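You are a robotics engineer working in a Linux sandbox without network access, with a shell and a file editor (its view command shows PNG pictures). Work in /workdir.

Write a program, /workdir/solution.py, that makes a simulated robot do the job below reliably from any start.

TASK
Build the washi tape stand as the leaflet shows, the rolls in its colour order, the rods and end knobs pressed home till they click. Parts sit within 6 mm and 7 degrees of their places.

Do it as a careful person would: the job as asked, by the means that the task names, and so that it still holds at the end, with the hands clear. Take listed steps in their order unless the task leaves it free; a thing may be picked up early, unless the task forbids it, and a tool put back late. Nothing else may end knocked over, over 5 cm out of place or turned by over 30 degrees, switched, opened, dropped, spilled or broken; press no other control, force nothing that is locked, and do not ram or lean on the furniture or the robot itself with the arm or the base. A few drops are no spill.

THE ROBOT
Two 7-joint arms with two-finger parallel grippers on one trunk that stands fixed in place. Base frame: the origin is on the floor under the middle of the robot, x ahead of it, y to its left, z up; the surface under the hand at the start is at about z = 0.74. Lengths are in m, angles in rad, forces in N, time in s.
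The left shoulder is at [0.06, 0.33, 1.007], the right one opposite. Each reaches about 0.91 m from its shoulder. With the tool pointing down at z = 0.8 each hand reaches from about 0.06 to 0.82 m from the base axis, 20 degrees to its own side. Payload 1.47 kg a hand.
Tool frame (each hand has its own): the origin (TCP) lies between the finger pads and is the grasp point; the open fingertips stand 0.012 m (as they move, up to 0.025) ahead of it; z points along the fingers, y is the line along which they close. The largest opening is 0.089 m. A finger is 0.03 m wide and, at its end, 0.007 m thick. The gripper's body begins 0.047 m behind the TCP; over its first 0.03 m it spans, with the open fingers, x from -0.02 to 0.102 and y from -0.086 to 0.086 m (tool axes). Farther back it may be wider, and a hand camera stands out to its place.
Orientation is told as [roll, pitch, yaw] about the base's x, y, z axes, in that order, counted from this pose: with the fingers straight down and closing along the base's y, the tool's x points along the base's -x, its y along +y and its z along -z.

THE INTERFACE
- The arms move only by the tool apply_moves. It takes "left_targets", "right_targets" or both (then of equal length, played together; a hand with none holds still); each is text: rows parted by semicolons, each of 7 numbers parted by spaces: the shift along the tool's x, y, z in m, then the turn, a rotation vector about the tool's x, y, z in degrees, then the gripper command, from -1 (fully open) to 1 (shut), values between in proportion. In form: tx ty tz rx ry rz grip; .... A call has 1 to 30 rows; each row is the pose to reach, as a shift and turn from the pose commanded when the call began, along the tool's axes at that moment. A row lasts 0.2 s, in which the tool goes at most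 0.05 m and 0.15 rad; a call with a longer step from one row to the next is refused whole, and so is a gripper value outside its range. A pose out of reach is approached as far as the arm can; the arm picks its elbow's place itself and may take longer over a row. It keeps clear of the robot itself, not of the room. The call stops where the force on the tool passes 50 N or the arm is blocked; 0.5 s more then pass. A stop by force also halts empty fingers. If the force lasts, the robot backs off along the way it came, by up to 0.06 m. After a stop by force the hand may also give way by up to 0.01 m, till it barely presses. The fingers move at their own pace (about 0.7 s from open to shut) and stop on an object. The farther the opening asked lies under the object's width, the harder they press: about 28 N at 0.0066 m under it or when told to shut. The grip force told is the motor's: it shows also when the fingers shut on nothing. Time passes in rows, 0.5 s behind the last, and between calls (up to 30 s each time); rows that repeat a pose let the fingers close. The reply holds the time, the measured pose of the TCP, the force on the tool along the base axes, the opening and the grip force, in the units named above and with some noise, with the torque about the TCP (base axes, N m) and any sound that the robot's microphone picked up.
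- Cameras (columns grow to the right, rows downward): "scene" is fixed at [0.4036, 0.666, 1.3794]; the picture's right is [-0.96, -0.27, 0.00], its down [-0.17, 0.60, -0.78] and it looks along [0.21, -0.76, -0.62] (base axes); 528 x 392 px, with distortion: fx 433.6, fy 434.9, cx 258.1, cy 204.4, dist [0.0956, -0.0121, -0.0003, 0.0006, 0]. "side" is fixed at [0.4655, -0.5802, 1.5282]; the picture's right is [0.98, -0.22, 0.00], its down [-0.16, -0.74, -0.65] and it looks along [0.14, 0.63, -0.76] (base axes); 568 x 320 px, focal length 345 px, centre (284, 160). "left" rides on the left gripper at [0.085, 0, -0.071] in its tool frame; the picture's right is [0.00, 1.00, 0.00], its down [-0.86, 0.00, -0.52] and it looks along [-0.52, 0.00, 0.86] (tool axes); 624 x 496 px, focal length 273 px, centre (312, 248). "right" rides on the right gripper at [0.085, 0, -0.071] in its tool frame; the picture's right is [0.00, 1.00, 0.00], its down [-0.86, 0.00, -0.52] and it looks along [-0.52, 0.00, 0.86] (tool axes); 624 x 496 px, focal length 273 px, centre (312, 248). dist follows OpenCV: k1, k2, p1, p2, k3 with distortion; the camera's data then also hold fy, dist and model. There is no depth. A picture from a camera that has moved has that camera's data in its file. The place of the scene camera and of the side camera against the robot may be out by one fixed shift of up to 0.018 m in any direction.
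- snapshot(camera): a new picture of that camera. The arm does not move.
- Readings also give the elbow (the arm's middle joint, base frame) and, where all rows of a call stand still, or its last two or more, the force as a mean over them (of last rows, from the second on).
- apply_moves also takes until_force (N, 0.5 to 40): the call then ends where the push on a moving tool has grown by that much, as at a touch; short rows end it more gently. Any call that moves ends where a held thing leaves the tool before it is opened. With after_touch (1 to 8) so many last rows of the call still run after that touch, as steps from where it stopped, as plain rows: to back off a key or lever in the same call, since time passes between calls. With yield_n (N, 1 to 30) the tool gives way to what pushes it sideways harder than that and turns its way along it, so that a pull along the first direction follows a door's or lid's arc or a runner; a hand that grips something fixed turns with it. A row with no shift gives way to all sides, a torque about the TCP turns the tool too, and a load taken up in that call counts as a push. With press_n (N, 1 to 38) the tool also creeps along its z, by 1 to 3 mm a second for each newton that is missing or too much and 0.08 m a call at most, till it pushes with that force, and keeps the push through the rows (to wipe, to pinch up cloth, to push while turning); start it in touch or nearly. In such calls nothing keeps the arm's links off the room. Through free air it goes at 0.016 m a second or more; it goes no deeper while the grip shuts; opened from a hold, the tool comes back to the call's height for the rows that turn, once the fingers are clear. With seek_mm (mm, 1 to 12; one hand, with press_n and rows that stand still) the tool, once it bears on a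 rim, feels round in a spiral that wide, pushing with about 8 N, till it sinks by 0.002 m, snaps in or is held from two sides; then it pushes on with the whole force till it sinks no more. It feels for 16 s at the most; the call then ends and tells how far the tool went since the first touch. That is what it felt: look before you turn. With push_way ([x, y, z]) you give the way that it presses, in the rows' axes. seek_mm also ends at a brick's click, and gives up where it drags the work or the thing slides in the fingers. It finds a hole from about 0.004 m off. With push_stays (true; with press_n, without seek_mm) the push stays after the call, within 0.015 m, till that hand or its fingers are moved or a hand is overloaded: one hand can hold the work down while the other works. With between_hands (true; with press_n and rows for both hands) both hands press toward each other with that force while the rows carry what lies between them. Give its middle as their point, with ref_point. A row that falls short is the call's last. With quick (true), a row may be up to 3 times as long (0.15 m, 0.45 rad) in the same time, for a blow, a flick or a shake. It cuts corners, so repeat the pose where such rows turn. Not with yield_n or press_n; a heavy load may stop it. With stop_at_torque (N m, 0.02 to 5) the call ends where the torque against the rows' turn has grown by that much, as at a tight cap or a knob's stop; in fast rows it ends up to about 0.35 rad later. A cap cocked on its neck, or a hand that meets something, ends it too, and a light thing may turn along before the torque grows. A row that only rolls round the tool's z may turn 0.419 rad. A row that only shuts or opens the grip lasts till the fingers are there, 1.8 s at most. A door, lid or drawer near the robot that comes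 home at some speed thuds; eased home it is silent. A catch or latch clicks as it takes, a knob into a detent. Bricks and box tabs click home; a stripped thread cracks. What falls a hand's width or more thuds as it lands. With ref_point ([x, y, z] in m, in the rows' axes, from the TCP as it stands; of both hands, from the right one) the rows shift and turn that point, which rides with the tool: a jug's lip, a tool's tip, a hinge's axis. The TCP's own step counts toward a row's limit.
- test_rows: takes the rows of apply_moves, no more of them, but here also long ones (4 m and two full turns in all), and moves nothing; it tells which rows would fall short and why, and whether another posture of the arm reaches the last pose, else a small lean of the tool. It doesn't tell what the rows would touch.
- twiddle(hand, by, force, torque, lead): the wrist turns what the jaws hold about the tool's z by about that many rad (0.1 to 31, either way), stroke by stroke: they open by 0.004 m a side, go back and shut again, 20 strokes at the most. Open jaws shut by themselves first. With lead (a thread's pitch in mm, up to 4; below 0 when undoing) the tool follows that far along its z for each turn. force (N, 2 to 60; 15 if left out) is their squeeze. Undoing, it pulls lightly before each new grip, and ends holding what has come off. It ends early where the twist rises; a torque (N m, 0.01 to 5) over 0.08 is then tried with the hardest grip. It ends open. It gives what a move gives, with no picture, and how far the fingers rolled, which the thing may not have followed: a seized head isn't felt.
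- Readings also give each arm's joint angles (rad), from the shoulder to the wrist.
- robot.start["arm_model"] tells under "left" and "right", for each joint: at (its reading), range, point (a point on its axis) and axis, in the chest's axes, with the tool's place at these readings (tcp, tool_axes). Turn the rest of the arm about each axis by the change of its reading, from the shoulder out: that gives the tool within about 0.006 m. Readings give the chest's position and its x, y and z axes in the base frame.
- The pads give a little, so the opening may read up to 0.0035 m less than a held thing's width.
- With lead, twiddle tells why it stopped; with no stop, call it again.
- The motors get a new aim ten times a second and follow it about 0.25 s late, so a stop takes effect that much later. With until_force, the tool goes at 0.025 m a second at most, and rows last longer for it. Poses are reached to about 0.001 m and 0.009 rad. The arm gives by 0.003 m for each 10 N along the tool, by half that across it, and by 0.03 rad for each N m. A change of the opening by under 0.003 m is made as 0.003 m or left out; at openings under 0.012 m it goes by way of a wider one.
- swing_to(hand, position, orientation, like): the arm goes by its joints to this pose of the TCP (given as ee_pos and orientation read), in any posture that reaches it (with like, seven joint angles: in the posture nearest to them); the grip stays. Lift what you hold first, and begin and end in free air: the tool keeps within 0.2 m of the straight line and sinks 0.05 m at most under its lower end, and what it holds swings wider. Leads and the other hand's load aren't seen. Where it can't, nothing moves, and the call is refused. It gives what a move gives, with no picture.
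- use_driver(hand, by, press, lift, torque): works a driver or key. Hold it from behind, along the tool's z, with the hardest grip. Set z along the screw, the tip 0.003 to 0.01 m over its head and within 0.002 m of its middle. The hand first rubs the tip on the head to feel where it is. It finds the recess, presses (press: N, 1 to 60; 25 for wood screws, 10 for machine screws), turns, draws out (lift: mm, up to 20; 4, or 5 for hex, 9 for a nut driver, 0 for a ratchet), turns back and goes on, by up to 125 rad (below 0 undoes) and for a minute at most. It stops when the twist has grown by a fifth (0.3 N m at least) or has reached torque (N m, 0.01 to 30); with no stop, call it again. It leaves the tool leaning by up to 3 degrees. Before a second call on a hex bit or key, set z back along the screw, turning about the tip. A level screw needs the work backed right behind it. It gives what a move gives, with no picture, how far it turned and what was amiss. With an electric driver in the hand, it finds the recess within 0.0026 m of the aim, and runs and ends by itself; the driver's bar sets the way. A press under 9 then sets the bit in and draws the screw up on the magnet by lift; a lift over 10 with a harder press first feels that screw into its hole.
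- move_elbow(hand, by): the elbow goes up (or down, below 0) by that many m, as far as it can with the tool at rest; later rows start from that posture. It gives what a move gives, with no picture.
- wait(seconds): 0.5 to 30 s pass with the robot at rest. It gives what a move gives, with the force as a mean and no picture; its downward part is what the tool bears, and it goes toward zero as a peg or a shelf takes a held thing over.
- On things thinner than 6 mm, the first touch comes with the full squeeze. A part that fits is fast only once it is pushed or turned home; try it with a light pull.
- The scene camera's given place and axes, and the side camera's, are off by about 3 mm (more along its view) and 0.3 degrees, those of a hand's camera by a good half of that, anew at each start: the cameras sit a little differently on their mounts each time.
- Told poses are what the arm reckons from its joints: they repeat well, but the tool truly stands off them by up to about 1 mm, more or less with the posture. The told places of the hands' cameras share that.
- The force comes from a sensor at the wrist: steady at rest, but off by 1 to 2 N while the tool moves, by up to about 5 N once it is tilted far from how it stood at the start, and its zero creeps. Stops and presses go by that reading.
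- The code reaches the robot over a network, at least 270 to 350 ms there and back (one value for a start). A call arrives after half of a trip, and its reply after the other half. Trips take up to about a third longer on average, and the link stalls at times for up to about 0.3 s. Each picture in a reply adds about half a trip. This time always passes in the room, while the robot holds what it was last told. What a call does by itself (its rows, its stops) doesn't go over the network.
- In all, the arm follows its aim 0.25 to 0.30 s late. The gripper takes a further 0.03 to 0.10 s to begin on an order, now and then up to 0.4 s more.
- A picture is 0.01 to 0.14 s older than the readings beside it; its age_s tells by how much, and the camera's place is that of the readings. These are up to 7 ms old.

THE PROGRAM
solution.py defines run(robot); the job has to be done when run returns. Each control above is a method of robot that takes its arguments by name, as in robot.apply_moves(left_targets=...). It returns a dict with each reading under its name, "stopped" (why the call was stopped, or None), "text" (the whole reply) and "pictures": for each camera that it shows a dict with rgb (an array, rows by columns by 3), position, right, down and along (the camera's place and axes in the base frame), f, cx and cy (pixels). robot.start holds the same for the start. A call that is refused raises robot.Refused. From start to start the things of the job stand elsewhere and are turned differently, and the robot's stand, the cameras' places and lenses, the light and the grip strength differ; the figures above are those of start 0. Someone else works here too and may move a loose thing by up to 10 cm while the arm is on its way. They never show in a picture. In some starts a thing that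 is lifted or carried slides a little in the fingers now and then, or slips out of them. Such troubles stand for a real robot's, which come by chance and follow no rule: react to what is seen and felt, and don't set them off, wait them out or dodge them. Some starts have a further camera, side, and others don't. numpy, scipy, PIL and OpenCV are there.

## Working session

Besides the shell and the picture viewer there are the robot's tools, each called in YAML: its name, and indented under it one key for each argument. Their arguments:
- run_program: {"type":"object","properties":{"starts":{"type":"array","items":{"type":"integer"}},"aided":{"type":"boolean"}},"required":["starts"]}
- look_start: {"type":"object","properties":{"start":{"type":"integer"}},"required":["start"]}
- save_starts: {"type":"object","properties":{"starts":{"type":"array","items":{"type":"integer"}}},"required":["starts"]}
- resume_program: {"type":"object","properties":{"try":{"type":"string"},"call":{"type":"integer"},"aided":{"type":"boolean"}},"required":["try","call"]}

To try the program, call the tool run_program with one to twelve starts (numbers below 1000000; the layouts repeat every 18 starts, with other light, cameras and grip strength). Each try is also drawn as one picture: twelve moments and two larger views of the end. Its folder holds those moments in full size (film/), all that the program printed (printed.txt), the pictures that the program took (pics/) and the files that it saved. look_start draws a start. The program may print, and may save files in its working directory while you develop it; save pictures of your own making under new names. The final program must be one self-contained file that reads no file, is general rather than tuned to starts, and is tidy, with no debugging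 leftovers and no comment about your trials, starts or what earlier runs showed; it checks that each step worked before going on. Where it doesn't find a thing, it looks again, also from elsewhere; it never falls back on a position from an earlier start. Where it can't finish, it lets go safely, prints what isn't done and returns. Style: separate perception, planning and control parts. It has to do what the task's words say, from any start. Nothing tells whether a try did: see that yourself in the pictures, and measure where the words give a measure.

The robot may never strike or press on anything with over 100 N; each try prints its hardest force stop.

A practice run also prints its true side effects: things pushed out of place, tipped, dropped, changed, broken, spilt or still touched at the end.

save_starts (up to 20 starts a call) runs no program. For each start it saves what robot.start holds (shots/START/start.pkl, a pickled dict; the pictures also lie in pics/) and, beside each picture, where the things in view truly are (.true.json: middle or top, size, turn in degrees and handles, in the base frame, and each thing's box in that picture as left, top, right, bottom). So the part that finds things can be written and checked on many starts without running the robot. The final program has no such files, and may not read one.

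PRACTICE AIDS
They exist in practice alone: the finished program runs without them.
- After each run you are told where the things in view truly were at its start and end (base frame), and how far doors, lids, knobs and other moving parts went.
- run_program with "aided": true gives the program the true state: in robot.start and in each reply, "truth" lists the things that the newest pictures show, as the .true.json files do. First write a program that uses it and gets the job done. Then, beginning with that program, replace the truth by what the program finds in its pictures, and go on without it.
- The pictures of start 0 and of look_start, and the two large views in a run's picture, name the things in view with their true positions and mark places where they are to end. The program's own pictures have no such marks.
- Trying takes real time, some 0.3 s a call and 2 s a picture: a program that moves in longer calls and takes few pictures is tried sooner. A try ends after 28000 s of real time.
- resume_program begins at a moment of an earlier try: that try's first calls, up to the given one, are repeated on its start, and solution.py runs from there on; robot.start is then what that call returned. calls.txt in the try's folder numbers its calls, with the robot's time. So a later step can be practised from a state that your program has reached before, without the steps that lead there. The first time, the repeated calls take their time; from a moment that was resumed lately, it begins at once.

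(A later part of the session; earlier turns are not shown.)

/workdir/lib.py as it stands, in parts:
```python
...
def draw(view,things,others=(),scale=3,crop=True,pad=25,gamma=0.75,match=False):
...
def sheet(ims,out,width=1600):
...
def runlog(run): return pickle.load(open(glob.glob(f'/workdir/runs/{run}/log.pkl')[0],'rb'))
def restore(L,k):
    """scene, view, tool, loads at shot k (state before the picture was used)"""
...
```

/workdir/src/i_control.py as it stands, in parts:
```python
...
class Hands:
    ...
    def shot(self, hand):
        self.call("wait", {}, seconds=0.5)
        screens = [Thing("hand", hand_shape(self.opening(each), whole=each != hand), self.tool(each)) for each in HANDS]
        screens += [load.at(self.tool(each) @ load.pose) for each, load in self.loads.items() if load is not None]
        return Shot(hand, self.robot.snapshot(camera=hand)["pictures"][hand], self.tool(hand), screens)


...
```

run_program:
  starts: [100,101,102,103,104,105,106,107,108,109,110,111]
  aided: false

```text
start 100: the program ran to its end; ended at 890 s after 440 calls; force stops 0; side effects: none; picture: runs/027_start100/film.png
truly, at the start (base frame, m): upright middle [0.305, 0.001, 0.757], turned -90.0 degrees; washi roll middle [0.507, -0.335, 0.755], turned -162.0 degrees; washi roll middle [0.432, 0.126, 0.756], turned 145.0 degrees; washi roll middle [0.414, -0.274, 0.756], turned 1.0 degrees; washi roll middle [0.48, -0.135, 0.756], turned 90.0 degrees; washi roll middle [0.27, -0.13, 0.756], turned -98.0 degrees; washi roll middle [0.38, 0.21, 0.756], turned 10.0 degrees; washi roll middle [0.527, -0.217, 0.756], turned -166.0 degrees; washi roll middle [0.396, -0.14, 0.756], turned -30.0 degrees; washi roll middle [0.307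, -0.329, 0.756], turned 141.0 degrees; long rod middle [0.48, 0.25, 0.809], turned 90.0 degrees; end knob middle [0.295, 0.23, 0.757], turned 90.0 degrees; short rod middle [0.53, 0.076, 0.761], turned 75.0 degrees; end knob middle [0.295, 0.155, 0.757], turned 90.0 degrees; stand base middle [0.45, 0.0, 0.764], turned -90.0 degrees; project board middle [0.39, 0.0, 0.752], turned -90.0 degrees
truly, at the end (base frame, m): upright middle [0.45, 0.05, 0.832], turned 91.0 degrees; washi roll middle [0.45, 0.034, 0.815], turned 180.0 degrees; washi roll middle [0.45, 0.019, 0.815], turned -173.0 degrees; washi roll middle [0.45, 0.004, 0.815], turned -179.0 degrees; washi roll middle [0.45, -0.011, 0.814], turned 177.0 degrees; washi roll middle [0.45, -0.026, 0.814], turned -1.0 degrees; washi roll middle [0.45, -0.041, 0.814], turned 175.0 degrees; washi roll middle [0.45, 0.032, 0.88], turned -179.0 degrees; washi roll middle [0.45, 0.017, 0.88], turned -179.0 degrees; washi roll middle [0.45, 0.002, 0.88], turned -179.0 degrees; long rod middle [0.45, -0.002, 0.815], turned 1.0 degrees; end knob middle [0.45, -0.014, 0.88], turned 177.0 degrees; short rod middle [0.45, 0.019, 0.881], turned -178.0 degrees; end knob middle [0.45, -0.058, 0.814], turned 1.0 degrees; dabber middle [0.495, -0.555, 0.774], turned 90.0 degrees; paint middle [0.57, -0.605, 0.765], turned -90.0 degrees
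The stand is built.
calls 440 shots 56 time 890.2 cpu 173

start 101: the program ran to its end; ended at 860 s after 440 calls; force stops 0; side effects: none; picture: runs/027_start101/film.png
truly, at the start (base frame, m): upright middle [0.355, 0.051, 0.757], turned -90.0 degrees; washi roll middle [0.517, -0.322, 0.747], turned -127.0 degrees; washi roll middle [0.436, 0.171, 0.756], turned -6.0 degrees; washi roll middle [0.433, -0.289, 0.754], turned -92.0 degrees; washi roll middle [0.53, -0.085, 0.756], turned 90.0 degrees; washi roll middle [0.334, -0.242, 0.756], turned 4.0 degrees; washi roll middle [0.281, 0.3, 0.754], turned -116.0 degrees; washi roll middle [0.459, -0.162, 0.756], turned -169.0 degrees; washi roll middle [0.346, -0.073, 0.756], turned 167.0 degrees; washi roll middle [0.287, 0.053, 0.756], turned 79.0 degrees; long rod middle [0.53, 0.3, 0.809], turned 90.0 degrees; end knob middle [0.369, 0.265, 0.757], turned -172.0 degrees; short rod middle [0.566, 0.257, 0.761], turned 15.0 degrees; end knob middle [0.359, 0.165, 0.757], turned 18.0 degrees; stand base middle [0.5, 0.05, 0.764], turned -90.0 degrees; project board middle [0.44, 0.05, 0.752], turned -90.0 degrees
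truly, at the end (base frame, m): upright middle [0.5, 0.1, 0.832], turned 89.0 degrees; washi roll middle [0.5, 0.085, 0.815], turned 175.0 degrees; washi roll middle [0.5, 0.07, 0.815], turned 175.0 degrees; washi roll middle [0.499, 0.055, 0.815], turned 3.0 degrees; washi roll middle [0.499, 0.04, 0.814], turned 68.0 degrees; washi roll middle [0.499, 0.025, 0.814], turned -1.0 degrees; washi roll middle [0.499, 0.009, 0.814], turned -1.0 degrees; washi roll middle [0.5, 0.081, 0.88], turned 180.0 degrees; washi roll middle [0.5, 0.066, 0.88], turned 1.0 degrees; washi roll middle [0.499, 0.051, 0.88], turned 180.0 degrees; long rod middle [0.499, 0.047, 0.815], turned 0.0 degrees; end knob middle [0.499, -0.009, 0.814], turned -4.0 degrees; short rod middle [0.5, 0.069, 0.881], turned -2.0 degrees; end knob middle [0.499, 0.035, 0.88], turned 8.0 degrees; dabber middle [0.545, -0.505, 0.774], turned 90.0 degrees; paint middle [0.62, -0.555, 0.765], turned -90.0 degrees
The stand is built.
calls 440 shots 54 time 859.6 cpu 129

start 102: the program ran to its end; ended at 1171 s after 576 calls; force stops 0; side effects: none; picture: runs/027_start102/film.png
truly, at the start (base frame, m): upright middle [0.305, 0.001, 0.757], turned -90.0 degrees; washi roll middle [0.476, -0.344, 0.753], turned 149.0 degrees; washi roll middle [0.536, 0.112, 0.756], turned 94.0 degrees; washi roll middle [0.374, -0.284, 0.756], turned -152.0 degrees; washi roll middle [0.297, -0.135, 0.756], turned -139.0 degrees; washi roll middle [0.513, -0.129, 0.756], turned 45.0 degrees; washi roll middle [0.418, 0.233, 0.756], turned 105.0 degrees; washi roll middle [0.443, -0.218, 0.756], turned 7.0 degrees; washi roll middle [0.231, -0.248, 0.754], turned -52.0 degrees; washi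 roll middle [0.429, -0.126, 0.756], turned 115.0 degrees; long rod middle [0.48, 0.25, 0.809], turned 90.0 degrees; end knob middle [0.295, 0.23, 0.757], turned 90.0 degrees; short rod middle [0.53, 0.199, 0.761], turned -90.0 degrees; end knob middle [0.295, 0.155, 0.757], turned 90.0 degrees; stand base middle [0.45, 0.0, 0.764], turned -90.0 degrees; leaflet middle [0.675, -0.05, 0.873], turned -88.0 degrees
truly, at the end (base frame, m): upright middle [0.449, 0.05, 0.832], turned 91.0 degrees; washi roll middle [0.449, 0.034, 0.815], turned -180.0 degrees; washi roll middle [0.449, 0.019, 0.815], turned -1.0 degrees; washi roll middle [0.449, 0.004, 0.815], turned 0.0 degrees; washi roll middle [0.449, -0.011, 0.814], turned -180.0 degrees; washi roll middle [0.449, -0.026, 0.814], turned 180.0 degrees; washi roll middle [0.45, -0.041, 0.814], turned 0.0 degrees; washi roll middle [0.449, 0.033, 0.88], turned -180.0 degrees; washi roll middle [0.449, 0.017, 0.88], turned 0.0 degrees; washi roll middle [0.449, 0.002, 0.88], turned 2.0 degrees; long rod middle [0.449, -0.002, 0.815], turned 0.0 degrees; end knob middle [0.449, -0.014, 0.88], turned -179.0 degrees; short rod middle [0.449, 0.019, 0.881], turned -174.0 degrees; end knob middle [0.449, -0.058, 0.814], turned 1.0 degrees; dabber middle [0.495, -0.555, 0.774], turned 90.0 degrees; paint middle [0.57, -0.605, 0.765], turned -90.0 degrees
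purple: the purple slipped out of the fingers
purple: the fingers did not close on it
first knob: the first knob slipped out of the fingers
The stand is built.
calls 576 shots 76 time 1170.8 cpu 245

start 103: the program ran to its end; ended at 119 s after 70 calls; force stops 0; side effects: none; picture: runs/027_start103/film.png
truly, at the start (base frame, m): upright middle [0.405, 0.11, 0.757], turned -86.0 degrees; washi roll middle [0.433, -0.286, 0.747], turned -138.0 degrees; washi roll middle [0.415, 0.264, 0.756], turned 68.0 degrees; washi roll middle [0.491, -0.179, 0.756], turned -6.0 degrees; washi roll middle [0.53, -0.035, 0.756], turned 90.0 degrees; washi roll middle [0.599, -0.183, 0.754], turned -25.0 degrees; washi roll middle [0.301, 0.334, 0.756], turned -136.0 degrees; washi roll middle [0.388, -0.019, 0.756], turned -37.0 degrees; washi roll middle [0.287, 0.123, 0.756], turned -56.0 degrees; washi roll middle [0.404, -0.191, 0.756], turned -112.0 degrees; long rod middle [0.53, 0.35, 0.809], turned 90.0 degrees; end knob middle [0.365, 0.337, 0.757], turned 86.0 degrees; short rod middle [0.451, -0.014, 0.761], turned 29.0 degrees; end knob middle [0.345, 0.255, 0.757], turned 90.0 degrees; stand base middle [0.5, 0.1, 0.764], turned -90.0 degrees; project board middle [0.44, 0.1, 0.752], turned -90.0 degrees
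truly, at the end (base frame, m): upright middle [0.5, 0.148, 0.832], turned -119.0 degrees; washi roll middle [0.433, -0.286, 0.747], turned -138.0 degrees; washi roll middle [0.415, 0.264, 0.756], turned 68.0 degrees; washi roll middle [0.491, -0.179, 0.756], turned -6.0 degrees; washi roll middle [0.53, -0.035, 0.756], turned 90.0 degrees; washi roll middle [0.599, -0.183, 0.754], turned -25.0 degrees; washi roll middle [0.301, 0.334, 0.756], turned -136.0 degrees; washi roll middle [0.388, -0.019, 0.756], turned -37.0 degrees; washi roll middle [0.287, 0.123, 0.756], turned -56.0 degrees; washi roll middle [0.404, -0.191, 0.756], turned -112.0 degrees; long rod middle [0.53, 0.35, 0.809], turned 90.0 degrees; end knob middle [0.365, 0.337, 0.757], turned 86.0 degrees; short rod middle [0.458, -0.011, 0.761], turned 28.0 degrees; end knob middle [0.345, 0.255, 0.757], turned 90.0 degrees; dabber middle [0.545, -0.455, 0.774], turned 90.0 degrees
upright: the seat does not show
upright: the seat does not show
upright: the seat does not show
upright: the right hand has no room
upright: the seat does not show
upright: the seat does not show
upright: the right hand has no room
upright: the seat does not show
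upright: the seat does not show
upright: the right hand has no room
Stopped: the upright could not be put in its place. Not done: upright, long rod, short rod, red, orange, yellow, green, blue, purple, pink, teal, black, first knob, second knob.
calls 70 shots 20 time 118.8 cpu 23

start 104: the program ran to its end; ended at 1024 s after 492 calls; force stops 0; side effects: none; picture: runs/027_start104/film.png
truly, at the start (base frame, m): upright middle [0.355, 0.101, 0.757], turned -90.0 degrees; washi roll middle [0.557, -0.237, 0.754], turned 120.0 degrees; washi roll middle [0.282, 0.233, 0.754], turned 112.0 degrees; washi roll middle [0.444, -0.225, 0.756], turned -4.0 degrees; washi roll middle [0.533, -0.075, 0.756], turned 37.0 degrees; washi roll middle [0.518, 0.243, 0.756], turned -84.0 degrees; washi roll middle [0.601, 0.415, 0.754], turned 152.0 degrees; washi roll middle [0.325, -0.21, 0.756], turned -120.0 degrees; washi roll middle [0.411, -0.116, 0.756], turned -74.0 degrees; washi roll middle [0.527, -0.146, 0.756], turned 95.0 degrees; long rod middle [0.53, 0.35, 0.809], turned 90.0 degrees; end knob middle [0.345, 0.33, 0.757], turned 90.0 degrees; short rod middle [0.61, 0.248, 0.752], turned -19.0 degrees; end knob middle [0.345, 0.255, 0.757], turned 90.0 degrees; stand base middle [0.5, 0.1, 0.764], turned -90.0 degrees; project board middle [0.44, 0.1, 0.752], turned -90.0 degrees
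truly, at the end (base frame, m): upright middle [0.498, 0.15, 0.832], turned 90.0 degrees; washi roll middle [0.498, 0.134, 0.815], turned -178.0 degrees; washi roll middle [0.498, 0.119, 0.815], turned 179.0 degrees; washi roll middle [0.498, 0.104, 0.815], turned 0.0 degrees; washi roll middle [0.498, 0.089, 0.814], turned 179.0 degrees; washi roll middle [0.498, 0.074, 0.814], turned -179.0 degrees; washi roll middle [0.498, 0.059, 0.814], turned -179.0 degrees; washi roll middle [0.498, 0.131, 0.88], turned 179.0 degrees; washi roll middle [0.498, 0.116, 0.88], turned 174.0 degrees; washi roll middle [0.498, 0.101, 0.88], turned -17.0 degrees; long rod middle [0.498, 0.098, 0.815], turned 1.0 degrees; end knob middle [0.498, 0.085, 0.88], turned 176.0 degrees; short rod middle [0.498, 0.119, 0.881], turned 180.0 degrees; end knob middle [0.498, 0.041, 0.814], turned 176.0 degrees; dabber middle [0.545, -0.455, 0.774], turned 90.0 degrees
The stand is built.
calls 492 shots 60 time 1024.2 cpu 198

start 105: the program ran to its end; ended at 1049 s after 513 calls; force stops 0; side effects: none; picture: runs/027_start105/film.png
truly, at the start (base frame, m): upright middle [0.355, 0.074, 0.757], turned -91.0 degrees; washi roll middle [0.465, -0.165, 0.756], turned 144.0 degrees; washi roll middle [0.43, 0.285, 0.756], turned 50.0 degrees; washi roll middle [0.559, -0.231, 0.747], turned 151.0 degrees; washi roll middle [0.416, -0.083, 0.756], turned 33.0 degrees; washi roll middle [0.28, 0.303, 0.754], turned 34.0 degrees; washi roll middle [0.449, 0.401, 0.756], turned -167.0 degrees; washi roll middle [0.575, -0.092, 0.756], turned 35.0 degrees; washi roll middle [0.295, 0.21, 0.756], turned 86.0 degrees; washi roll middle [0.345, -0.062, 0.756],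 turned -167.0 degrees; long rod middle [0.53, 0.4, 0.809], turned 90.0 degrees; end knob middle [0.345, 0.38, 0.757], turned 90.0 degrees; short rod middle [0.57, 0.456, 0.761], turned -60.0 degrees; end knob middle [0.345, 0.305, 0.757], turned 90.0 degrees; stand base middle [0.5, 0.15, 0.764], turned -90.0 degrees; project board middle [0.44, 0.15, 0.752], turned -90.0 degrees
truly, at the end (base frame, m): upright middle [0.501, 0.2, 0.832], turned 90.0 degrees; washi roll middle [0.501, 0.185, 0.815], turned -180.0 degrees; washi roll middle [0.5, 0.17, 0.815], turned 3.0 degrees; washi roll middle [0.5, 0.154, 0.815], turned -179.0 degrees; washi roll middle [0.5, 0.139, 0.814], turned 180.0 degrees; washi roll middle [0.5, 0.124, 0.814], turned 180.0 degrees; washi roll middle [0.5, 0.109, 0.814], turned -2.0 degrees; washi roll middle [0.5, 0.182, 0.88], turned 0.0 degrees; washi roll middle [0.5, 0.167, 0.88], turned 179.0 degrees; washi roll middle [0.5, 0.152, 0.88], turned 180.0 degrees; long rod middle [0.5, 0.148, 0.815], turned 0.0 degrees; end knob middle [0.5, 0.092, 0.814], turned 176.0 degrees; short rod middle [0.5, 0.169, 0.881], turned -3.0 degrees; end knob middle [0.5, 0.136, 0.88], turned 176.0 degrees; dabber middle [0.545, -0.405, 0.774], turned 90.0 degrees
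short rod: the fingers did not close on it
The stand is built.
calls 513 shots 62 time 1048.7 cpu 185

start 106: the program ran to its end; ended at 910 s after 457 calls; force stops 0; side effects: none; picture: runs/027_start106/film.png
truly, at the start (base frame, m): upright middle [0.308, -0.012, 0.757], turned 5.0 degrees; washi roll middle [0.376, -0.378, 0.747], turned -177.0 degrees; washi roll middle [0.38, 0.135, 0.756], turned 50.0 degrees; washi roll middle [0.39, -0.285, 0.756], turned -70.0 degrees; washi roll middle [0.528, -0.3, 0.756], turned 179.0 degrees; washi roll middle [0.258, 0.077, 0.756], turned -53.0 degrees; washi roll middle [0.229, 0.277, 0.754], turned -34.0 degrees; washi roll middle [0.253, -0.299, 0.756], turned 113.0 degrees; washi roll middle [0.23, -0.092, 0.754], turned -11.0 degrees; washi roll middle [0.39, -0.21, 0.756], turned -110.0 degrees; long rod middle [0.48, 0.25, 0.809], turned 90.0 degrees; end knob middle [0.307, 0.215, 0.757], turned 109.0 degrees; short rod middle [0.527, 0.232, 0.761], turned 119.0 degrees; end knob middle [0.295, 0.155, 0.757], turned 90.0 degrees; leaflet middle [0.67, 0.001, 0.873], turned -90.0 degrees; stand base middle [0.45, 0.0, 0.764], turned -90.0 degrees
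truly, at the end (base frame, m): upright middle [0.449, 0.05, 0.832], turned 91.0 degrees; washi roll middle [0.449, 0.033, 0.815], turned 180.0 degrees; washi roll middle [0.449, 0.018, 0.815], turned 1.0 degrees; washi roll middle [0.449, 0.003, 0.815], turned -177.0 degrees; washi roll middle [0.449, -0.012, 0.814], turned 0.0 degrees; washi roll middle [0.449, -0.027, 0.814], turned 179.0 degrees; washi roll middle [0.449, -0.042, 0.814], turned -11.0 degrees; washi roll middle [0.449, 0.031, 0.88], turned -178.0 degrees; washi roll middle [0.449, 0.016, 0.88], turned -1.0 degrees; washi roll middle [0.449, 0.001, 0.88], turned -1.0 degrees; long rod middle [0.449, -0.003, 0.815], turned 1.0 degrees; end knob middle [0.449, -0.015, 0.88], turned 9.0 degrees; short rod middle [0.449, 0.019, 0.881], turned -176.0 degrees; end knob middle [0.45, -0.059, 0.814], turned 1.0 degrees; dabber middle [0.495, -0.555, 0.774], turned 90.0 degrees; paint middle [0.57, -0.605, 0.765], turned -90.0 degrees
The stand is built.
calls 457 shots 59 time 910.1 cpu 160

start 107: the program ran to its end; ended at 1021 s after 501 calls; force stops 0; side effects: none; picture: runs/027_start107/film.png
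truly, at the start (base frame, m): upright middle [0.425, 0.153, 0.757], turned -177.0 degrees; washi roll middle [0.617, -0.194, 0.753], turned -139.0 degrees; washi roll middle [0.419, 0.354, 0.756], turned 17.0 degrees; washi roll middle [0.54, -0.135, 0.756], turned -70.0 degrees; washi roll middle [0.679, -0.066, 0.756], turned 142.0 degrees; washi roll middle [0.618, 0.026, 0.756], turned -61.0 degrees; washi roll middle [0.378, 0.444, 0.753], turned 148.0 degrees; washi roll middle [0.436, -0.187, 0.755], turned -179.0 degrees; washi roll middle [0.412, -0.002, 0.756], turned 151.0 degrees; washi roll middle [0.487, -0.021, 0.756], turned 80.0 degrees; long rod middle [0.63, 0.4, 0.809], turned 90.0 degrees; end knob middle [0.524, 0.397, 0.757], turned -43.0 degrees; short rod middle [0.687, 0.287, 0.761], turned 13.0 degrees; end knob middle [0.438, 0.286, 0.757], turned -174.0 degrees; stand base middle [0.6, 0.15, 0.764], turned -90.0 degrees; project board middle [0.54, 0.15, 0.752], turned -90.0 degrees
truly, at the end (base frame, m): upright middle [0.6, 0.201, 0.832], turned 90.0 degrees; washi roll middle [0.6, 0.184, 0.815], turned 180.0 degrees; washi roll middle [0.6, 0.169, 0.815], turned -180.0 degrees; washi roll middle [0.6, 0.154, 0.815], turned -167.0 degrees; washi roll middle [0.6, 0.139, 0.814], turned -6.0 degrees; washi roll middle [0.6, 0.124, 0.814], turned -178.0 degrees; washi roll middle [0.6, 0.109, 0.814], turned 1.0 degrees; washi roll middle [0.6, 0.183, 0.88], turned 180.0 degrees; washi roll middle [0.6, 0.168, 0.88], turned -154.0 degrees; washi roll middle [0.6, 0.153, 0.88], turned 0.0 degrees; long rod middle [0.6, 0.149, 0.815], turned -2.0 degrees; end knob middle [0.6, 0.137, 0.88], turned -180.0 degrees; short rod middle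 [0.6, 0.17, 0.881], turned -178.0 degrees; end knob middle [0.6, 0.093, 0.814], turned 0.0 degrees
The stand is built.
calls 501 shots 62 time 1020.5 cpu 163

start 108: the program ran to its end; ended at 1170 s after 612 calls; force stops 0; side effects: none; picture: runs/027_start108/film.png
truly, at the start (base frame, m): upright middle [0.555, 0.051, 0.757], turned -90.0 degrees; washi roll middle [0.753, -0.242, 0.756], turned -41.0 degrees; washi roll middle [0.668, 0.193, 0.756], turned -13.0 degrees; washi roll middle [0.661, -0.321, 0.747], turned 7.0 degrees; washi roll middle [0.738, -0.114, 0.756], turned -99.0 degrees; washi roll middle [0.507, -0.197, 0.756], turned -27.0 degrees; washi roll middle [0.625, 0.295, 0.756], turned -3.0 degrees; washi roll middle [0.53, -0.278, 0.756], turned 133.0 degrees; washi roll middle [0.494, -0.124, 0.756], turned 165.0 degrees; washi roll middle [0.606, -0.161, 0.756], turned -133.0 degrees; long rod middle [0.73, 0.3, 0.809], turned 90.0 degrees; end knob middle [0.56, 0.289, 0.757], turned -22.0 degrees; short rod middle [0.751, 0.167, 0.761], turned 149.0 degrees; end knob middle [0.545, 0.205, 0.757], turned 90.0 degrees; project board middle [0.64, 0.05, 0.752], turned -90.0 degrees; stand base middle [0.7, 0.05, 0.764], turned -90.0 degrees
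truly, at the end (base frame, m): upright middle [0.683, 0.049, 0.832], turned 95.0 degrees; washi roll middle [0.685, 0.033, 0.815], turned 9.0 degrees; washi roll middle [0.686, 0.018, 0.815], turned -177.0 degrees; washi roll middle [0.687, 0.003, 0.815], turned 5.0 degrees; washi roll middle [0.688, -0.012, 0.814], turned -174.0 degrees; washi roll middle [0.69, -0.027, 0.814], turned 5.0 degrees; washi roll middle [0.691, -0.042, 0.814], turned -177.0 degrees; washi roll middle [0.685, 0.032, 0.88], turned -174.0 degrees; washi roll middle [0.686, 0.017, 0.88], turned -175.0 degrees; washi roll middle [0.687, 0.002, 0.88], turned 3.0 degrees; long rod middle [0.688, -0.003, 0.815], turned 1.0 degrees; end knob middle [0.692, -0.059, 0.814], turned -177.0 degrees; short rod middle [0.686, 0.018, 0.881], turned 6.0 degrees; end knob middle [0.689, -0.016, 0.88], turned 5.0 degrees
short rod: the fingers did not close on it
orange: the seat does not show
orange: the seat does not show
orange: the seat does not show
The stand is built.
calls 612 shots 79 time 1169.6 cpu 200

start 109: the program ran to its end; ended at 948 s after 485 calls; force stops 0; side effects: none; picture: runs/027_start109/film.png
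truly, at the start (base frame, m): upright middle [0.348, 0.101, 0.757], turned 96.0 degrees; washi roll middle [0.403, -0.245, 0.753], turned -68.0 degrees; washi roll middle [0.408, 0.232, 0.756], turned 129.0 degrees; washi roll middle [0.501, -0.277, 0.747], turned -101.0 degrees; washi roll middle [0.537, 0.091, 0.756], turned -178.0 degrees; washi roll middle [0.499, -0.024, 0.756], turned -105.0 degrees; washi roll middle [0.412, 0.344, 0.756], turned 175.0 degrees; washi roll middle [0.531, -0.106, 0.756], turned -76.0 degrees; washi roll middle [0.302, -0.04, 0.756], turned -36.0 degrees; washi roll middle [0.426, -0.099, 0.756], turned -137.0 degrees; long rod middle [0.48, 0.35, 0.809], turned 90.0 degrees; end knob middle [0.287, 0.307, 0.757], turned 75.0 degrees; short rod middle [0.478, 0.24, 0.761], turned 163.0 degrees; end knob middle [0.301, 0.227, 0.757], turned -76.0 degrees; stand base middle [0.45, 0.1, 0.764], turned -90.0 degrees; leaflet middle [0.672, 0.078, 0.873], turned -90.0 degrees
truly, at the end (base frame, m): upright middle [0.449, 0.147, 0.832], turned 90.0 degrees; washi roll middle [0.449, 0.13, 0.815], turned 2.0 degrees; washi roll middle [0.449, 0.115, 0.815], turned 0.0 degrees; washi roll middle [0.449, 0.1, 0.815], turned 178.0 degrees; washi roll middle [0.449, 0.085, 0.814], turned 1.0 degrees; washi roll middle [0.449, 0.07, 0.814], turned -2.0 degrees; washi roll middle [0.449, 0.055, 0.814], turned -1.0 degrees; washi roll middle [0.449, 0.129, 0.88], turned 178.0 degrees; washi roll middle [0.449, 0.114, 0.88], turned 22.0 degrees; washi roll middle [0.449, 0.099, 0.88], turned 0.0 degrees; long rod middle [0.449, 0.094, 0.815], turned 1.0 degrees; end knob middle [0.449, 0.082, 0.88], turned 178.0 degrees; short rod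 middle [0.449, 0.116, 0.881], turned -1.0 degrees; end knob middle [0.449, 0.038, 0.814], turned -21.0 degrees; dabber middle [0.495, -0.455, 0.774], turned 90.0 degrees; paint middle [0.57, -0.505, 0.765], turned -90.0 degrees
The stand is built.
calls 485 shots 59 time 947.4 cpu 153

start 110: the program ran to its end; ended at 962 s after 495 calls; force stops 0; side effects: none; picture: runs/027_start110/film.png
truly, at the start (base frame, m): upright middle [0.377, 0.044, 0.757], turned 120.0 degrees; washi roll middle [0.597, -0.228, 0.756], turned -179.0 degrees; washi roll middle [0.48, 0.235, 0.756], turned 50.0 degrees; washi roll middle [0.49, -0.185, 0.756], turned -70.0 degrees; washi roll middle [0.65, -0.156, 0.754], turned 177.0 degrees; washi roll middle [0.482, -0.067, 0.756], turned 25.0 degrees; washi roll middle [0.466, 0.319, 0.756], turned 30.0 degrees; washi roll middle [0.581, -0.071, 0.756], turned -100.0 degrees; washi roll middle [0.398, -0.176, 0.756], turned -13.0 degrees; washi roll middle [0.329, -0.122, 0.754], turned 178.0 degrees; long rod middle [0.58, 0.35, 0.809], turned 90.0 degrees; end knob middle [0.395, 0.33, 0.757], turned 90.0 degrees; short rod middle [0.647, 0.414, 0.759], turned 9.0 degrees; end knob middle [0.372, 0.229, 0.757], turned -18.0 degrees; project board middle [0.49, 0.1, 0.752], turned -90.0 degrees; stand base middle [0.55, 0.1, 0.764], turned -90.0 degrees
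truly, at the end (base frame, m): upright middle [0.547, 0.138, 0.832], turned 91.0 degrees; washi roll middle [0.547, 0.122, 0.815], turned -178.0 degrees; washi roll middle [0.548, 0.107, 0.815], turned 2.0 degrees; washi roll middle [0.548, 0.092, 0.815], turned -117.0 degrees; washi roll middle [0.548, 0.077, 0.814], turned 0.0 degrees; washi roll middle [0.549, 0.062, 0.814], turned -179.0 degrees; washi roll middle [0.548, 0.047, 0.814], turned 134.0 degrees; washi roll middle [0.548, 0.12, 0.88], turned -7.0 degrees; washi roll middle [0.548, 0.105, 0.88], turned -178.0 degrees; washi roll middle [0.548, 0.09, 0.88], turned 171.0 degrees; long rod middle [0.548, 0.086, 0.815], turned 2.0 degrees; end knob middle [0.548, 0.074, 0.88], turned 177.0 degrees; short rod middle [0.548, 0.107, 0.881], turned 2.0 degrees; end knob middle [0.549, 0.03, 0.814], turned -178.0 degrees; dabber middle [0.595, -0.455, 0.774], turned 90.0 degrees
short rod: the fingers met something on their way down
orange: the fingers did not close on it
The stand is built.
calls 495 shots 62 time 962.3 cpu 142

start 111: the program ran to its end; ended at 862 s after 470 calls; force stops 0; side effects: none; picture: runs/027_start111/film.png
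truly, at the start (base frame, m): upright middle [0.4, 0.075, 0.757], turned -145.0 degrees; washi roll middle [0.567, -0.215, 0.756], turned -124.0 degrees; washi roll middle [0.461, 0.207, 0.756], turned 4.0 degrees; washi roll middle [0.493, -0.238, 0.754], turned -91.0 degrees; washi roll middle [0.623, -0.119, 0.756], turned 48.0 degrees; washi roll middle [0.622, -0.033, 0.756], turned 40.0 degrees; washi roll middle [0.335, 0.408, 0.755], turned -157.0 degrees; washi roll middle [0.363, -0.026, 0.756], turned -2.0 degrees; washi roll middle [0.352, -0.112, 0.756], turned 98.0 degrees; washi roll middle [0.35, -0.193, 0.756], turned -34.0 degrees; long rod middle [0.58, 0.35, 0.809], turned 90.0 degrees; end knob middle [0.395, 0.33, 0.757], turned 90.0 degrees; short rod middle [0.632, 0.214, 0.761], turned -56.0 degrees; end knob middle [0.36, 0.25, 0.757], turned -57.0 degrees; project board middle [0.49, 0.1, 0.752], turned -90.0 degrees; stand base middle [0.55, 0.1, 0.764], turned -90.0 degrees
truly, at the end (base frame, m): upright middle [0.55, 0.151, 0.832], turned 91.0 degrees; washi roll middle [0.55, 0.12, 0.815], turned 81.0 degrees; washi roll middle [0.55, 0.105, 0.815], turned 99.0 degrees; washi roll middle [0.55, 0.09, 0.814], turned 0.0 degrees; washi roll middle [0.55, 0.075, 0.814], turned 179.0 degrees; washi roll middle [0.551, 0.06, 0.814], turned 1.0 degrees; washi roll middle [0.55, 0.132, 0.88], turned 1.0 degrees; washi roll middle [0.55, 0.117, 0.88], turned -171.0 degrees; washi roll middle [0.55, 0.102, 0.88], turned 2.0 degrees; end knob middle [0.55, 0.086, 0.88], turned 177.0 degrees; short rod middle [0.55, 0.12, 0.881], turned -2.0 degrees; end knob middle [0.55, 0.042, 0.814], turned -171.0 degrees; dabber middle [0.595,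 -0.455, 0.774], turned 90.0 degrees
The stand is built.
calls 468 shots 57 time 861.4 cpu 132
```

```bash
cd /workdir; cut -c1-190 runs/027_start103/log.txt | sed -n 1,75p
```

```text
   1 2s apply L[319.3 199.6 1130.0] e[-0.7 -0.4 0.0] o88.7 F[0.0 0.4 0.1]   
   2 3s apply R[319.9 -150.6 1130.0] e[-0.1 -0.6 0.0] o88.7 F[-0.1 0.1 -0.1]   
   shot 0 left
   shot 1 right
   7 9s apply L[550.2 200.0 1130.6] e[0.2 0.0 0.6] o88.7 F[0.0 0.1 0.1]   
   8 11s apply R[550.3 -150.1 1129.5] e[0.3 -0.1 -0.5] o88.7 F[-0.1 0.3 0.2]   
   shot 2 left
   shot 3 right
  -> find leaflet True [0.62] [717.2 114.4 871.1]
  -> find base True [0.82] [499.9 101.0 764.5]
  -> find holder True [0.78] [530.1 321.1 756.7]
sweep
   13 22s swing R[480.7 -439.4 1088.1] e[-0.4 -0.1 -0.3] o88.7 F[0.2 0.1 0.3] q[0.36 -0.08 -0.69 1.76 0.15 1.55 -2.66] dq0.14  
   14 24s swing R[299.8 -559.7 1079.6] e[-0.2 0.3 -0.4] o88.7 F[-0.1 0.5 0.1] q[-0.73 -0.50 -0.03 2.19 -0.01 1.45 -2.32] dq0.05  
   15 26s swing L[397.8 180.0 938.8] e[-0.5 -0.4 -0.4] o88.7 F[-0.4 0.2 0.2] q[0.48 -0.19 -0.09 2.31 0.05 1.17 -2.77] dq0.01  
   shot 4 left
   18 30s swing L[366.3 406.4 926.4] e[-0.1 0.4 0.1] o88.7 F[0.0 -0.1 0.2] q[-0.27 -0.50 -0.37 2.71 0.58 1.01 -2.61] dq0.01  
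   shot 5 left
   21 34s swing L[300.0 559.8 1080.3] e[0.0 -0.2 0.3] o88.7 F[0.0 -0.3 -0.1] q[-0.71 -0.50 -0.04 2.19 -0.02 1.45 -1.53] dq0.03  
   22 37s swing R[405.1 -186.3 941.2] e[0.1 0.2 -0.2] o88.7 F[0.0 0.1 -0.1] q[0.35 -0.21 -0.02 2.33 0.13 1.13 -2.35] dq0.01  
   shot 6 right
   25 40s swing R[398.0 4.1 941.0] e[-0.4 0.8 -0.4] o88.7 F[-0.4 -0.2 0.1] q[0.68 0.13 0.06 1.94 0.11 1.19 -2.45] dq0.02  
   shot 7 right
  -> find leaflet True [0.62] [717.2 114.3 871.1] moved[0.0 -0.0 0.0]
  -> find base True [0.77] [499.8 100.7 764.5] moved[-0.1 -0.3 -0.0]
  -> find holder True [0.77] [529.8 320.5 756.7] moved[-0.3 -0.6 -0.0]
  -> find upright True [0.77] [405.2 112.0 757.0]
  -> find red True [0.76] [432.8 -285.6 747.5]
  -> find orange True [0.71] [414.8 264.4 756.5]
  -> find yellow True [0.74] [490.8 -178.2 756.5]
  -> find green True [0.74] [529.6 -34.5 756.5]
  -> find blue True [0.73] [599.5 -182.2 752.7]
  -> find purple True [0.74] [300.8 334.0 756.5]
  -> find pink True [0.70] [388.0 -18.5 756.5]
  -> find teal True [0.73] [286.9 123.6 755.4]
  -> find black True [0.79] [404.0 -190.3 756.5]
  -> find long rod True [1.04] [529.4 350.3 809.3]
  -> find short rod True [0.60] [450.8 -13.9 761.0]
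  -> find first knob True [0.82] [344.7 255.2 757.0]
  -> find second knob True [0.79] [364.7 337.0 757.0]
== MOUNT upright after call 27
make_room
fetch upright
take right upright
   28 57s apply R[398.9 3.3 941.1] e[0.5 -0.0 -0.3] o64.1 F[-0.2 -0.1 0.0]   
   29 61s swing R[414.9 86.9 901.0] e[-0.2 0.3 0.5] o64.1 F[0.0 -0.3 -0.1] q[0.91 0.45 -0.06 1.60 0.04 1.26 0.03] dq0.01  
   30 65s swing R[401.2 169.1 844.5] e[-0.2 0.2 0.2] o64.1 F[0.1 0.0 -0.3] q[1.14 0.77 -0.17 1.27 -0.03 1.32 2.52] dq0.01  
   shot 8 right
  -> find upright True [1.18] [405.1 111.5 757.0] moved[-0.1 -0.5 0.0]
   33 71s apply R[402.3 150.0 776.7] e[-0.3 -0.3 0.0] o64.1 F[0.0 0.0 -0.1]   
   34 73s apply R[402.3 150.0 776.9] e[-0.3 -0.3 0.2] o49.9 F[-0.1 0.0 0.0]   
   35 75s apply R[402.6 150.1 837.1] e[-0.0 -0.2 0.4] o49.9 F[0.4 -0.4 -1.3]   
  -> take right upright True cost 6.5 open 64 cpu0.9
   36 78s swing R[411.9 184.2 956.0] e[-0.1 0.1 -0.7] o49.9 F[0.1 -0.4 -0.6] q[0.69 0.44 -0.03 1.78 1.30 1.16 1.26] dq0.05  
   37 80s swing R[500.3 128.9 926.1] e[0.4 -0.1 -0.3] o49.9 F[0.4 0.6 -0.7] q[0.55 0.44 -0.01 1.99 1.81 1.03 0.73] dq0.01  
enter upright
   shot 9 right
  -> load upright tries 1 best 0.83 d[-0.6 -0.0 1.1] t[0.0 -0.2 0.1]
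  -> measure_stand base d[0.0 0.0 0.0] t[0.0 0.0 0.0] s0.00 n0 cpu0.0
  -> measure_seat upright base d[0.0 0.0 0.0] t[0.0 0.0 0.0] s0.00 n0 cpu0.0
!!  Setback('the seat does not show')
regroup upright
== MOUNT upright after call 39
   40 82s swing R[499.5 127.9 926.2] e[-0.3 -0.0 0.0] o49.9 F[0.6 0.5 -0.4] q[0.56 0.43 -0.02 1.99 1.81 1.02 0.73] dq0.00  
enter upright
   shot 10 right
  -> load upright tries 1 best 0.82 d[0.0 0.0 -0.0] t[0.0 0.0 -0.0]
  -> measure_stand base d[0.0 0.0 0.0] t[0.0 0.0 0.0] s0.00 n0 cpu0.0
  -> measure_seat upright base d[0.0 0.0 0.0] t[0.0 0.0 0.0] s0.00 n0 cpu0.0
!!  Setback('the seat does not show')
regroup upright
== MOUNT upright after call 42
   43 85s swing R[499.6 127.9 926.0] e[-0.2 -0.0 -0.2] o49.9 F[0.6 0.4 -0.3] q[0.56 0.43 -0.02 1.99 1.81 1.02 0.73] dq0.00  
enter upright
   shot 11 right
```

View /workdir/runs/027_start111/film.png

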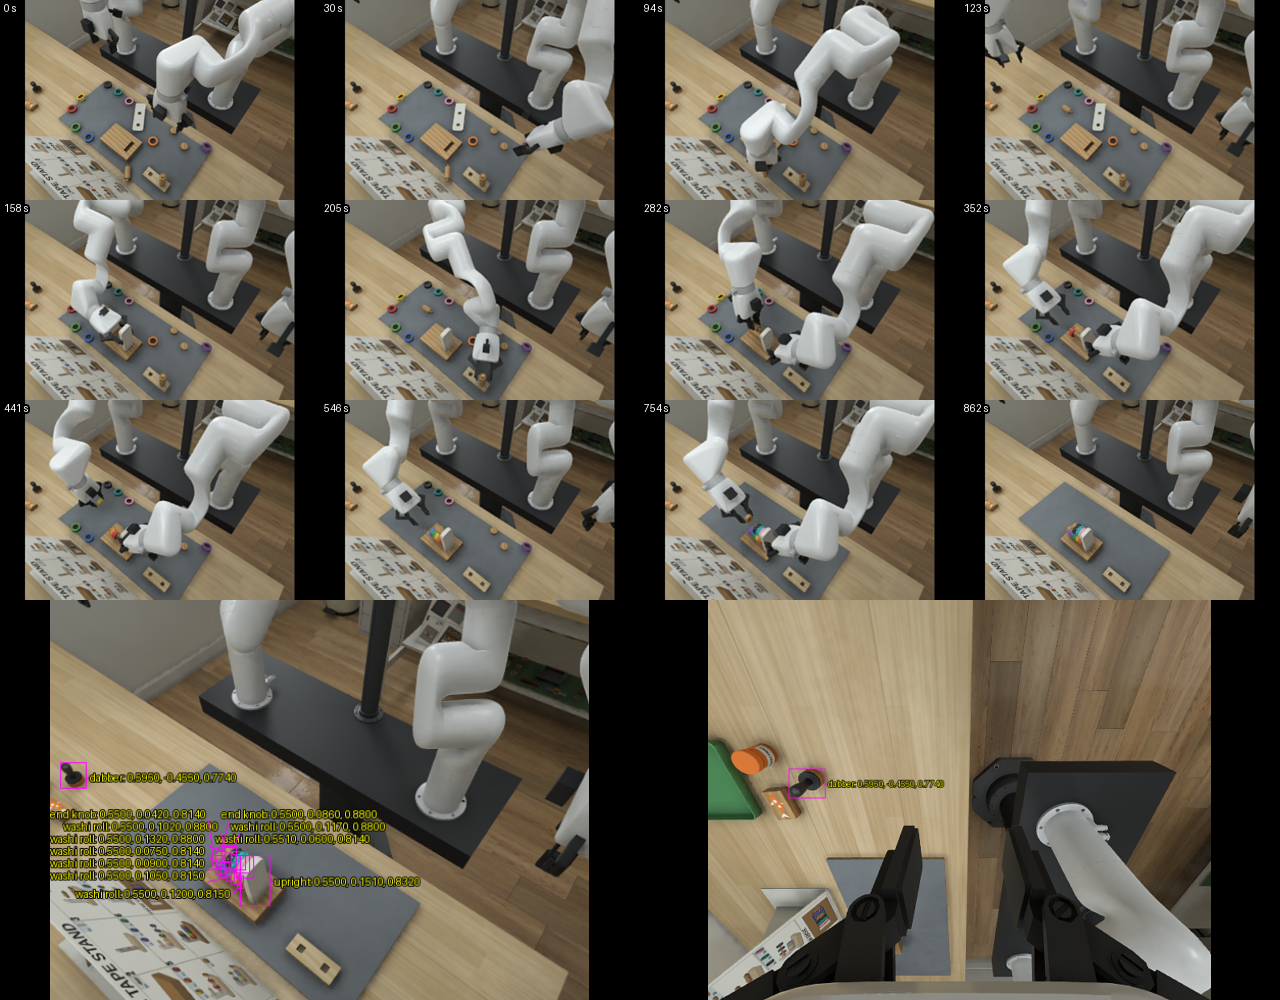

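```bash
cd /workdir; export OMP_NUM_THREADS=1; cat ov.py; sed -n 75,140p runs/027_start103/log.txt | grep -v "load upright\|measure_" | cut -c1-160; cat > t34.py <<'E'
from lib import *
ims=[]
for a in sys.argv[2:]:
    L=runlog(sys.argv[1]); sc,view,H,shot=restore(L,int(a))
    th=[sc[n] for n in sc.mounted]+[s for s in shot.screens if s.name!='hand']
    im=draw(view,th,list(sc.things.values()),scale=1,crop=False); cv2.putText(im,a,(5,20),0,0.7,(0,255,0),2); ims.append(im)
sheet(ims,'v/a.png',1900)
E
python3 t34.py 027_start103 8 9 12
```

```text
"""ov.py RUN shot [shot..] [scale=2] [crop=name,name]: overlay of state after the shot was used"""
from lib import *
L=runlog(sys.argv[1]); args=dict(a.split('=') for a in sys.argv[2:] if '=' in a); ims=[]
for k in [int(a) for a in sys.argv[2:] if '=' not in a]:
    sc,view,H,shot=restore(L,k); hand=shot.hand; things=[]
    if H.loads[hand] is not None:
        l=measure_load(H.loads[hand],shot.tool,view); things.append(view.screens.pop())
    if len(sc.mounted)>1 or things: sc.measure_stand(view)
    things+=[t for t in sc.things.values()]
    sc_=float(args.get('scale',1.25))
    if 'crop' in args:
        im=draw(view,[t for t in things if t.name in args['crop'].split(',')] if args.get('raw')!='1' else [],things,scale=sc_,crop=False)
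        P=np.vstack([view.project(apply(t.pose,t.shape.corners))[0] for t in things if t.name in args['crop'].split(',')])
        lo=np.maximum((P.min(0)-12)*sc_,0).astype(int); hi=((P.max(0)+12)*sc_).astype(int); im=im[lo[1]:hi[1],lo[0]:hi[0]].copy()
    else: im=draw(view,things if args.get('raw')!='1' else [],things,scale=sc_,crop=False)
    cv2.putText(im,str(k),(5,20),0,0.7,(0,255,0),2); ims.append(im)
sheet(ims,'v/a.png')
   shot 11 right
!!  Setback('the seat does not show')
regroup upright
lay_down right
   shot 12 right
regroup upright
== MOUNT upright after call 47
   48 90s swing R[499.6 127.9 926.0] e[-0.2 -0.0 -0.2] o49.9 F[0.7 0.5 -0.4] q[0.56 0.43 -0.02 1.99 1.81 1.02 0.73] dq0.00  
enter upright
   shot 13 right
!!  Setback('the seat does not show')
regroup upright
== MOUNT upright after call 50
   51 93s swing R[499.6 127.9 926.0] e[-0.2 -0.0 -0.2] o49.9 F[0.7 0.5 -0.3] q[0.56 0.43 -0.02 1.99 1.81 1.02 0.73] dq0.00  
enter upright
   shot 14 right
!!  Setback('the seat does not show')
regroup upright
lay_down right
   shot 15 right
regroup upright
== MOUNT upright after call 55
   56 98s swing R[499.6 127.9 926.0] e[-0.2 -0.0 -0.2] o49.9 F[0.7 0.5 -0.3] q[0.56 0.43 -0.02 1.99 1.81 1.02 0.73] dq0.00  
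enter upright
   shot 16 right
!!  Setback('the seat does not show')
regroup upright
== MOUNT upright after call 58
   59 101s swing R[499.6 127.9 926.0] e[-0.2 -0.0 -0.2] o49.9 F[0.8 0.5 -0.3] q[0.56 0.43 -0.02 1.99 1.81 1.02 0.73] dq0.01  
enter upright
   shot 17 right
!!  Setback('the seat does not show')
regroup upright
lay_down right
   shot 18 right
leave
lay_down right
   shot 19 right
   66 110s apply R[499.7 128.2 872.3] e[0.0 0.0 0.0] o49.9 F[0.6 0.9 0.9]  stopped in row 16 (right hand): TOUCH 
release right
   67 112s apply R[499.7 128.2 872.3] e[0.0 0.0 0.0] o62.3 F[0.9 0.8 0.5]   
   68 114s apply R[499.2 60.7 890.5] e[-0.7 0.1 -0.1] o62.3 F[0.9 0.7 0.3]   
   69 116s swing R[508.1 -242.5 1001.1] e[-0.2 -0.3 -0.0] o62.3 F[0.9 1.2 0.6] q[-0.07 -0.04 -0.11 2.15 0.87 1.29 0.72] dq0.08  
   70 119s swing R[300.8 -559.6 1079.1] e[0.8 0.4 -0.9] o62.3 F[0.6 0.4 0.1] q[-0.73 -0.49 -0.02 2.18 -0.01 1.45 0.82] dq0.01  
```

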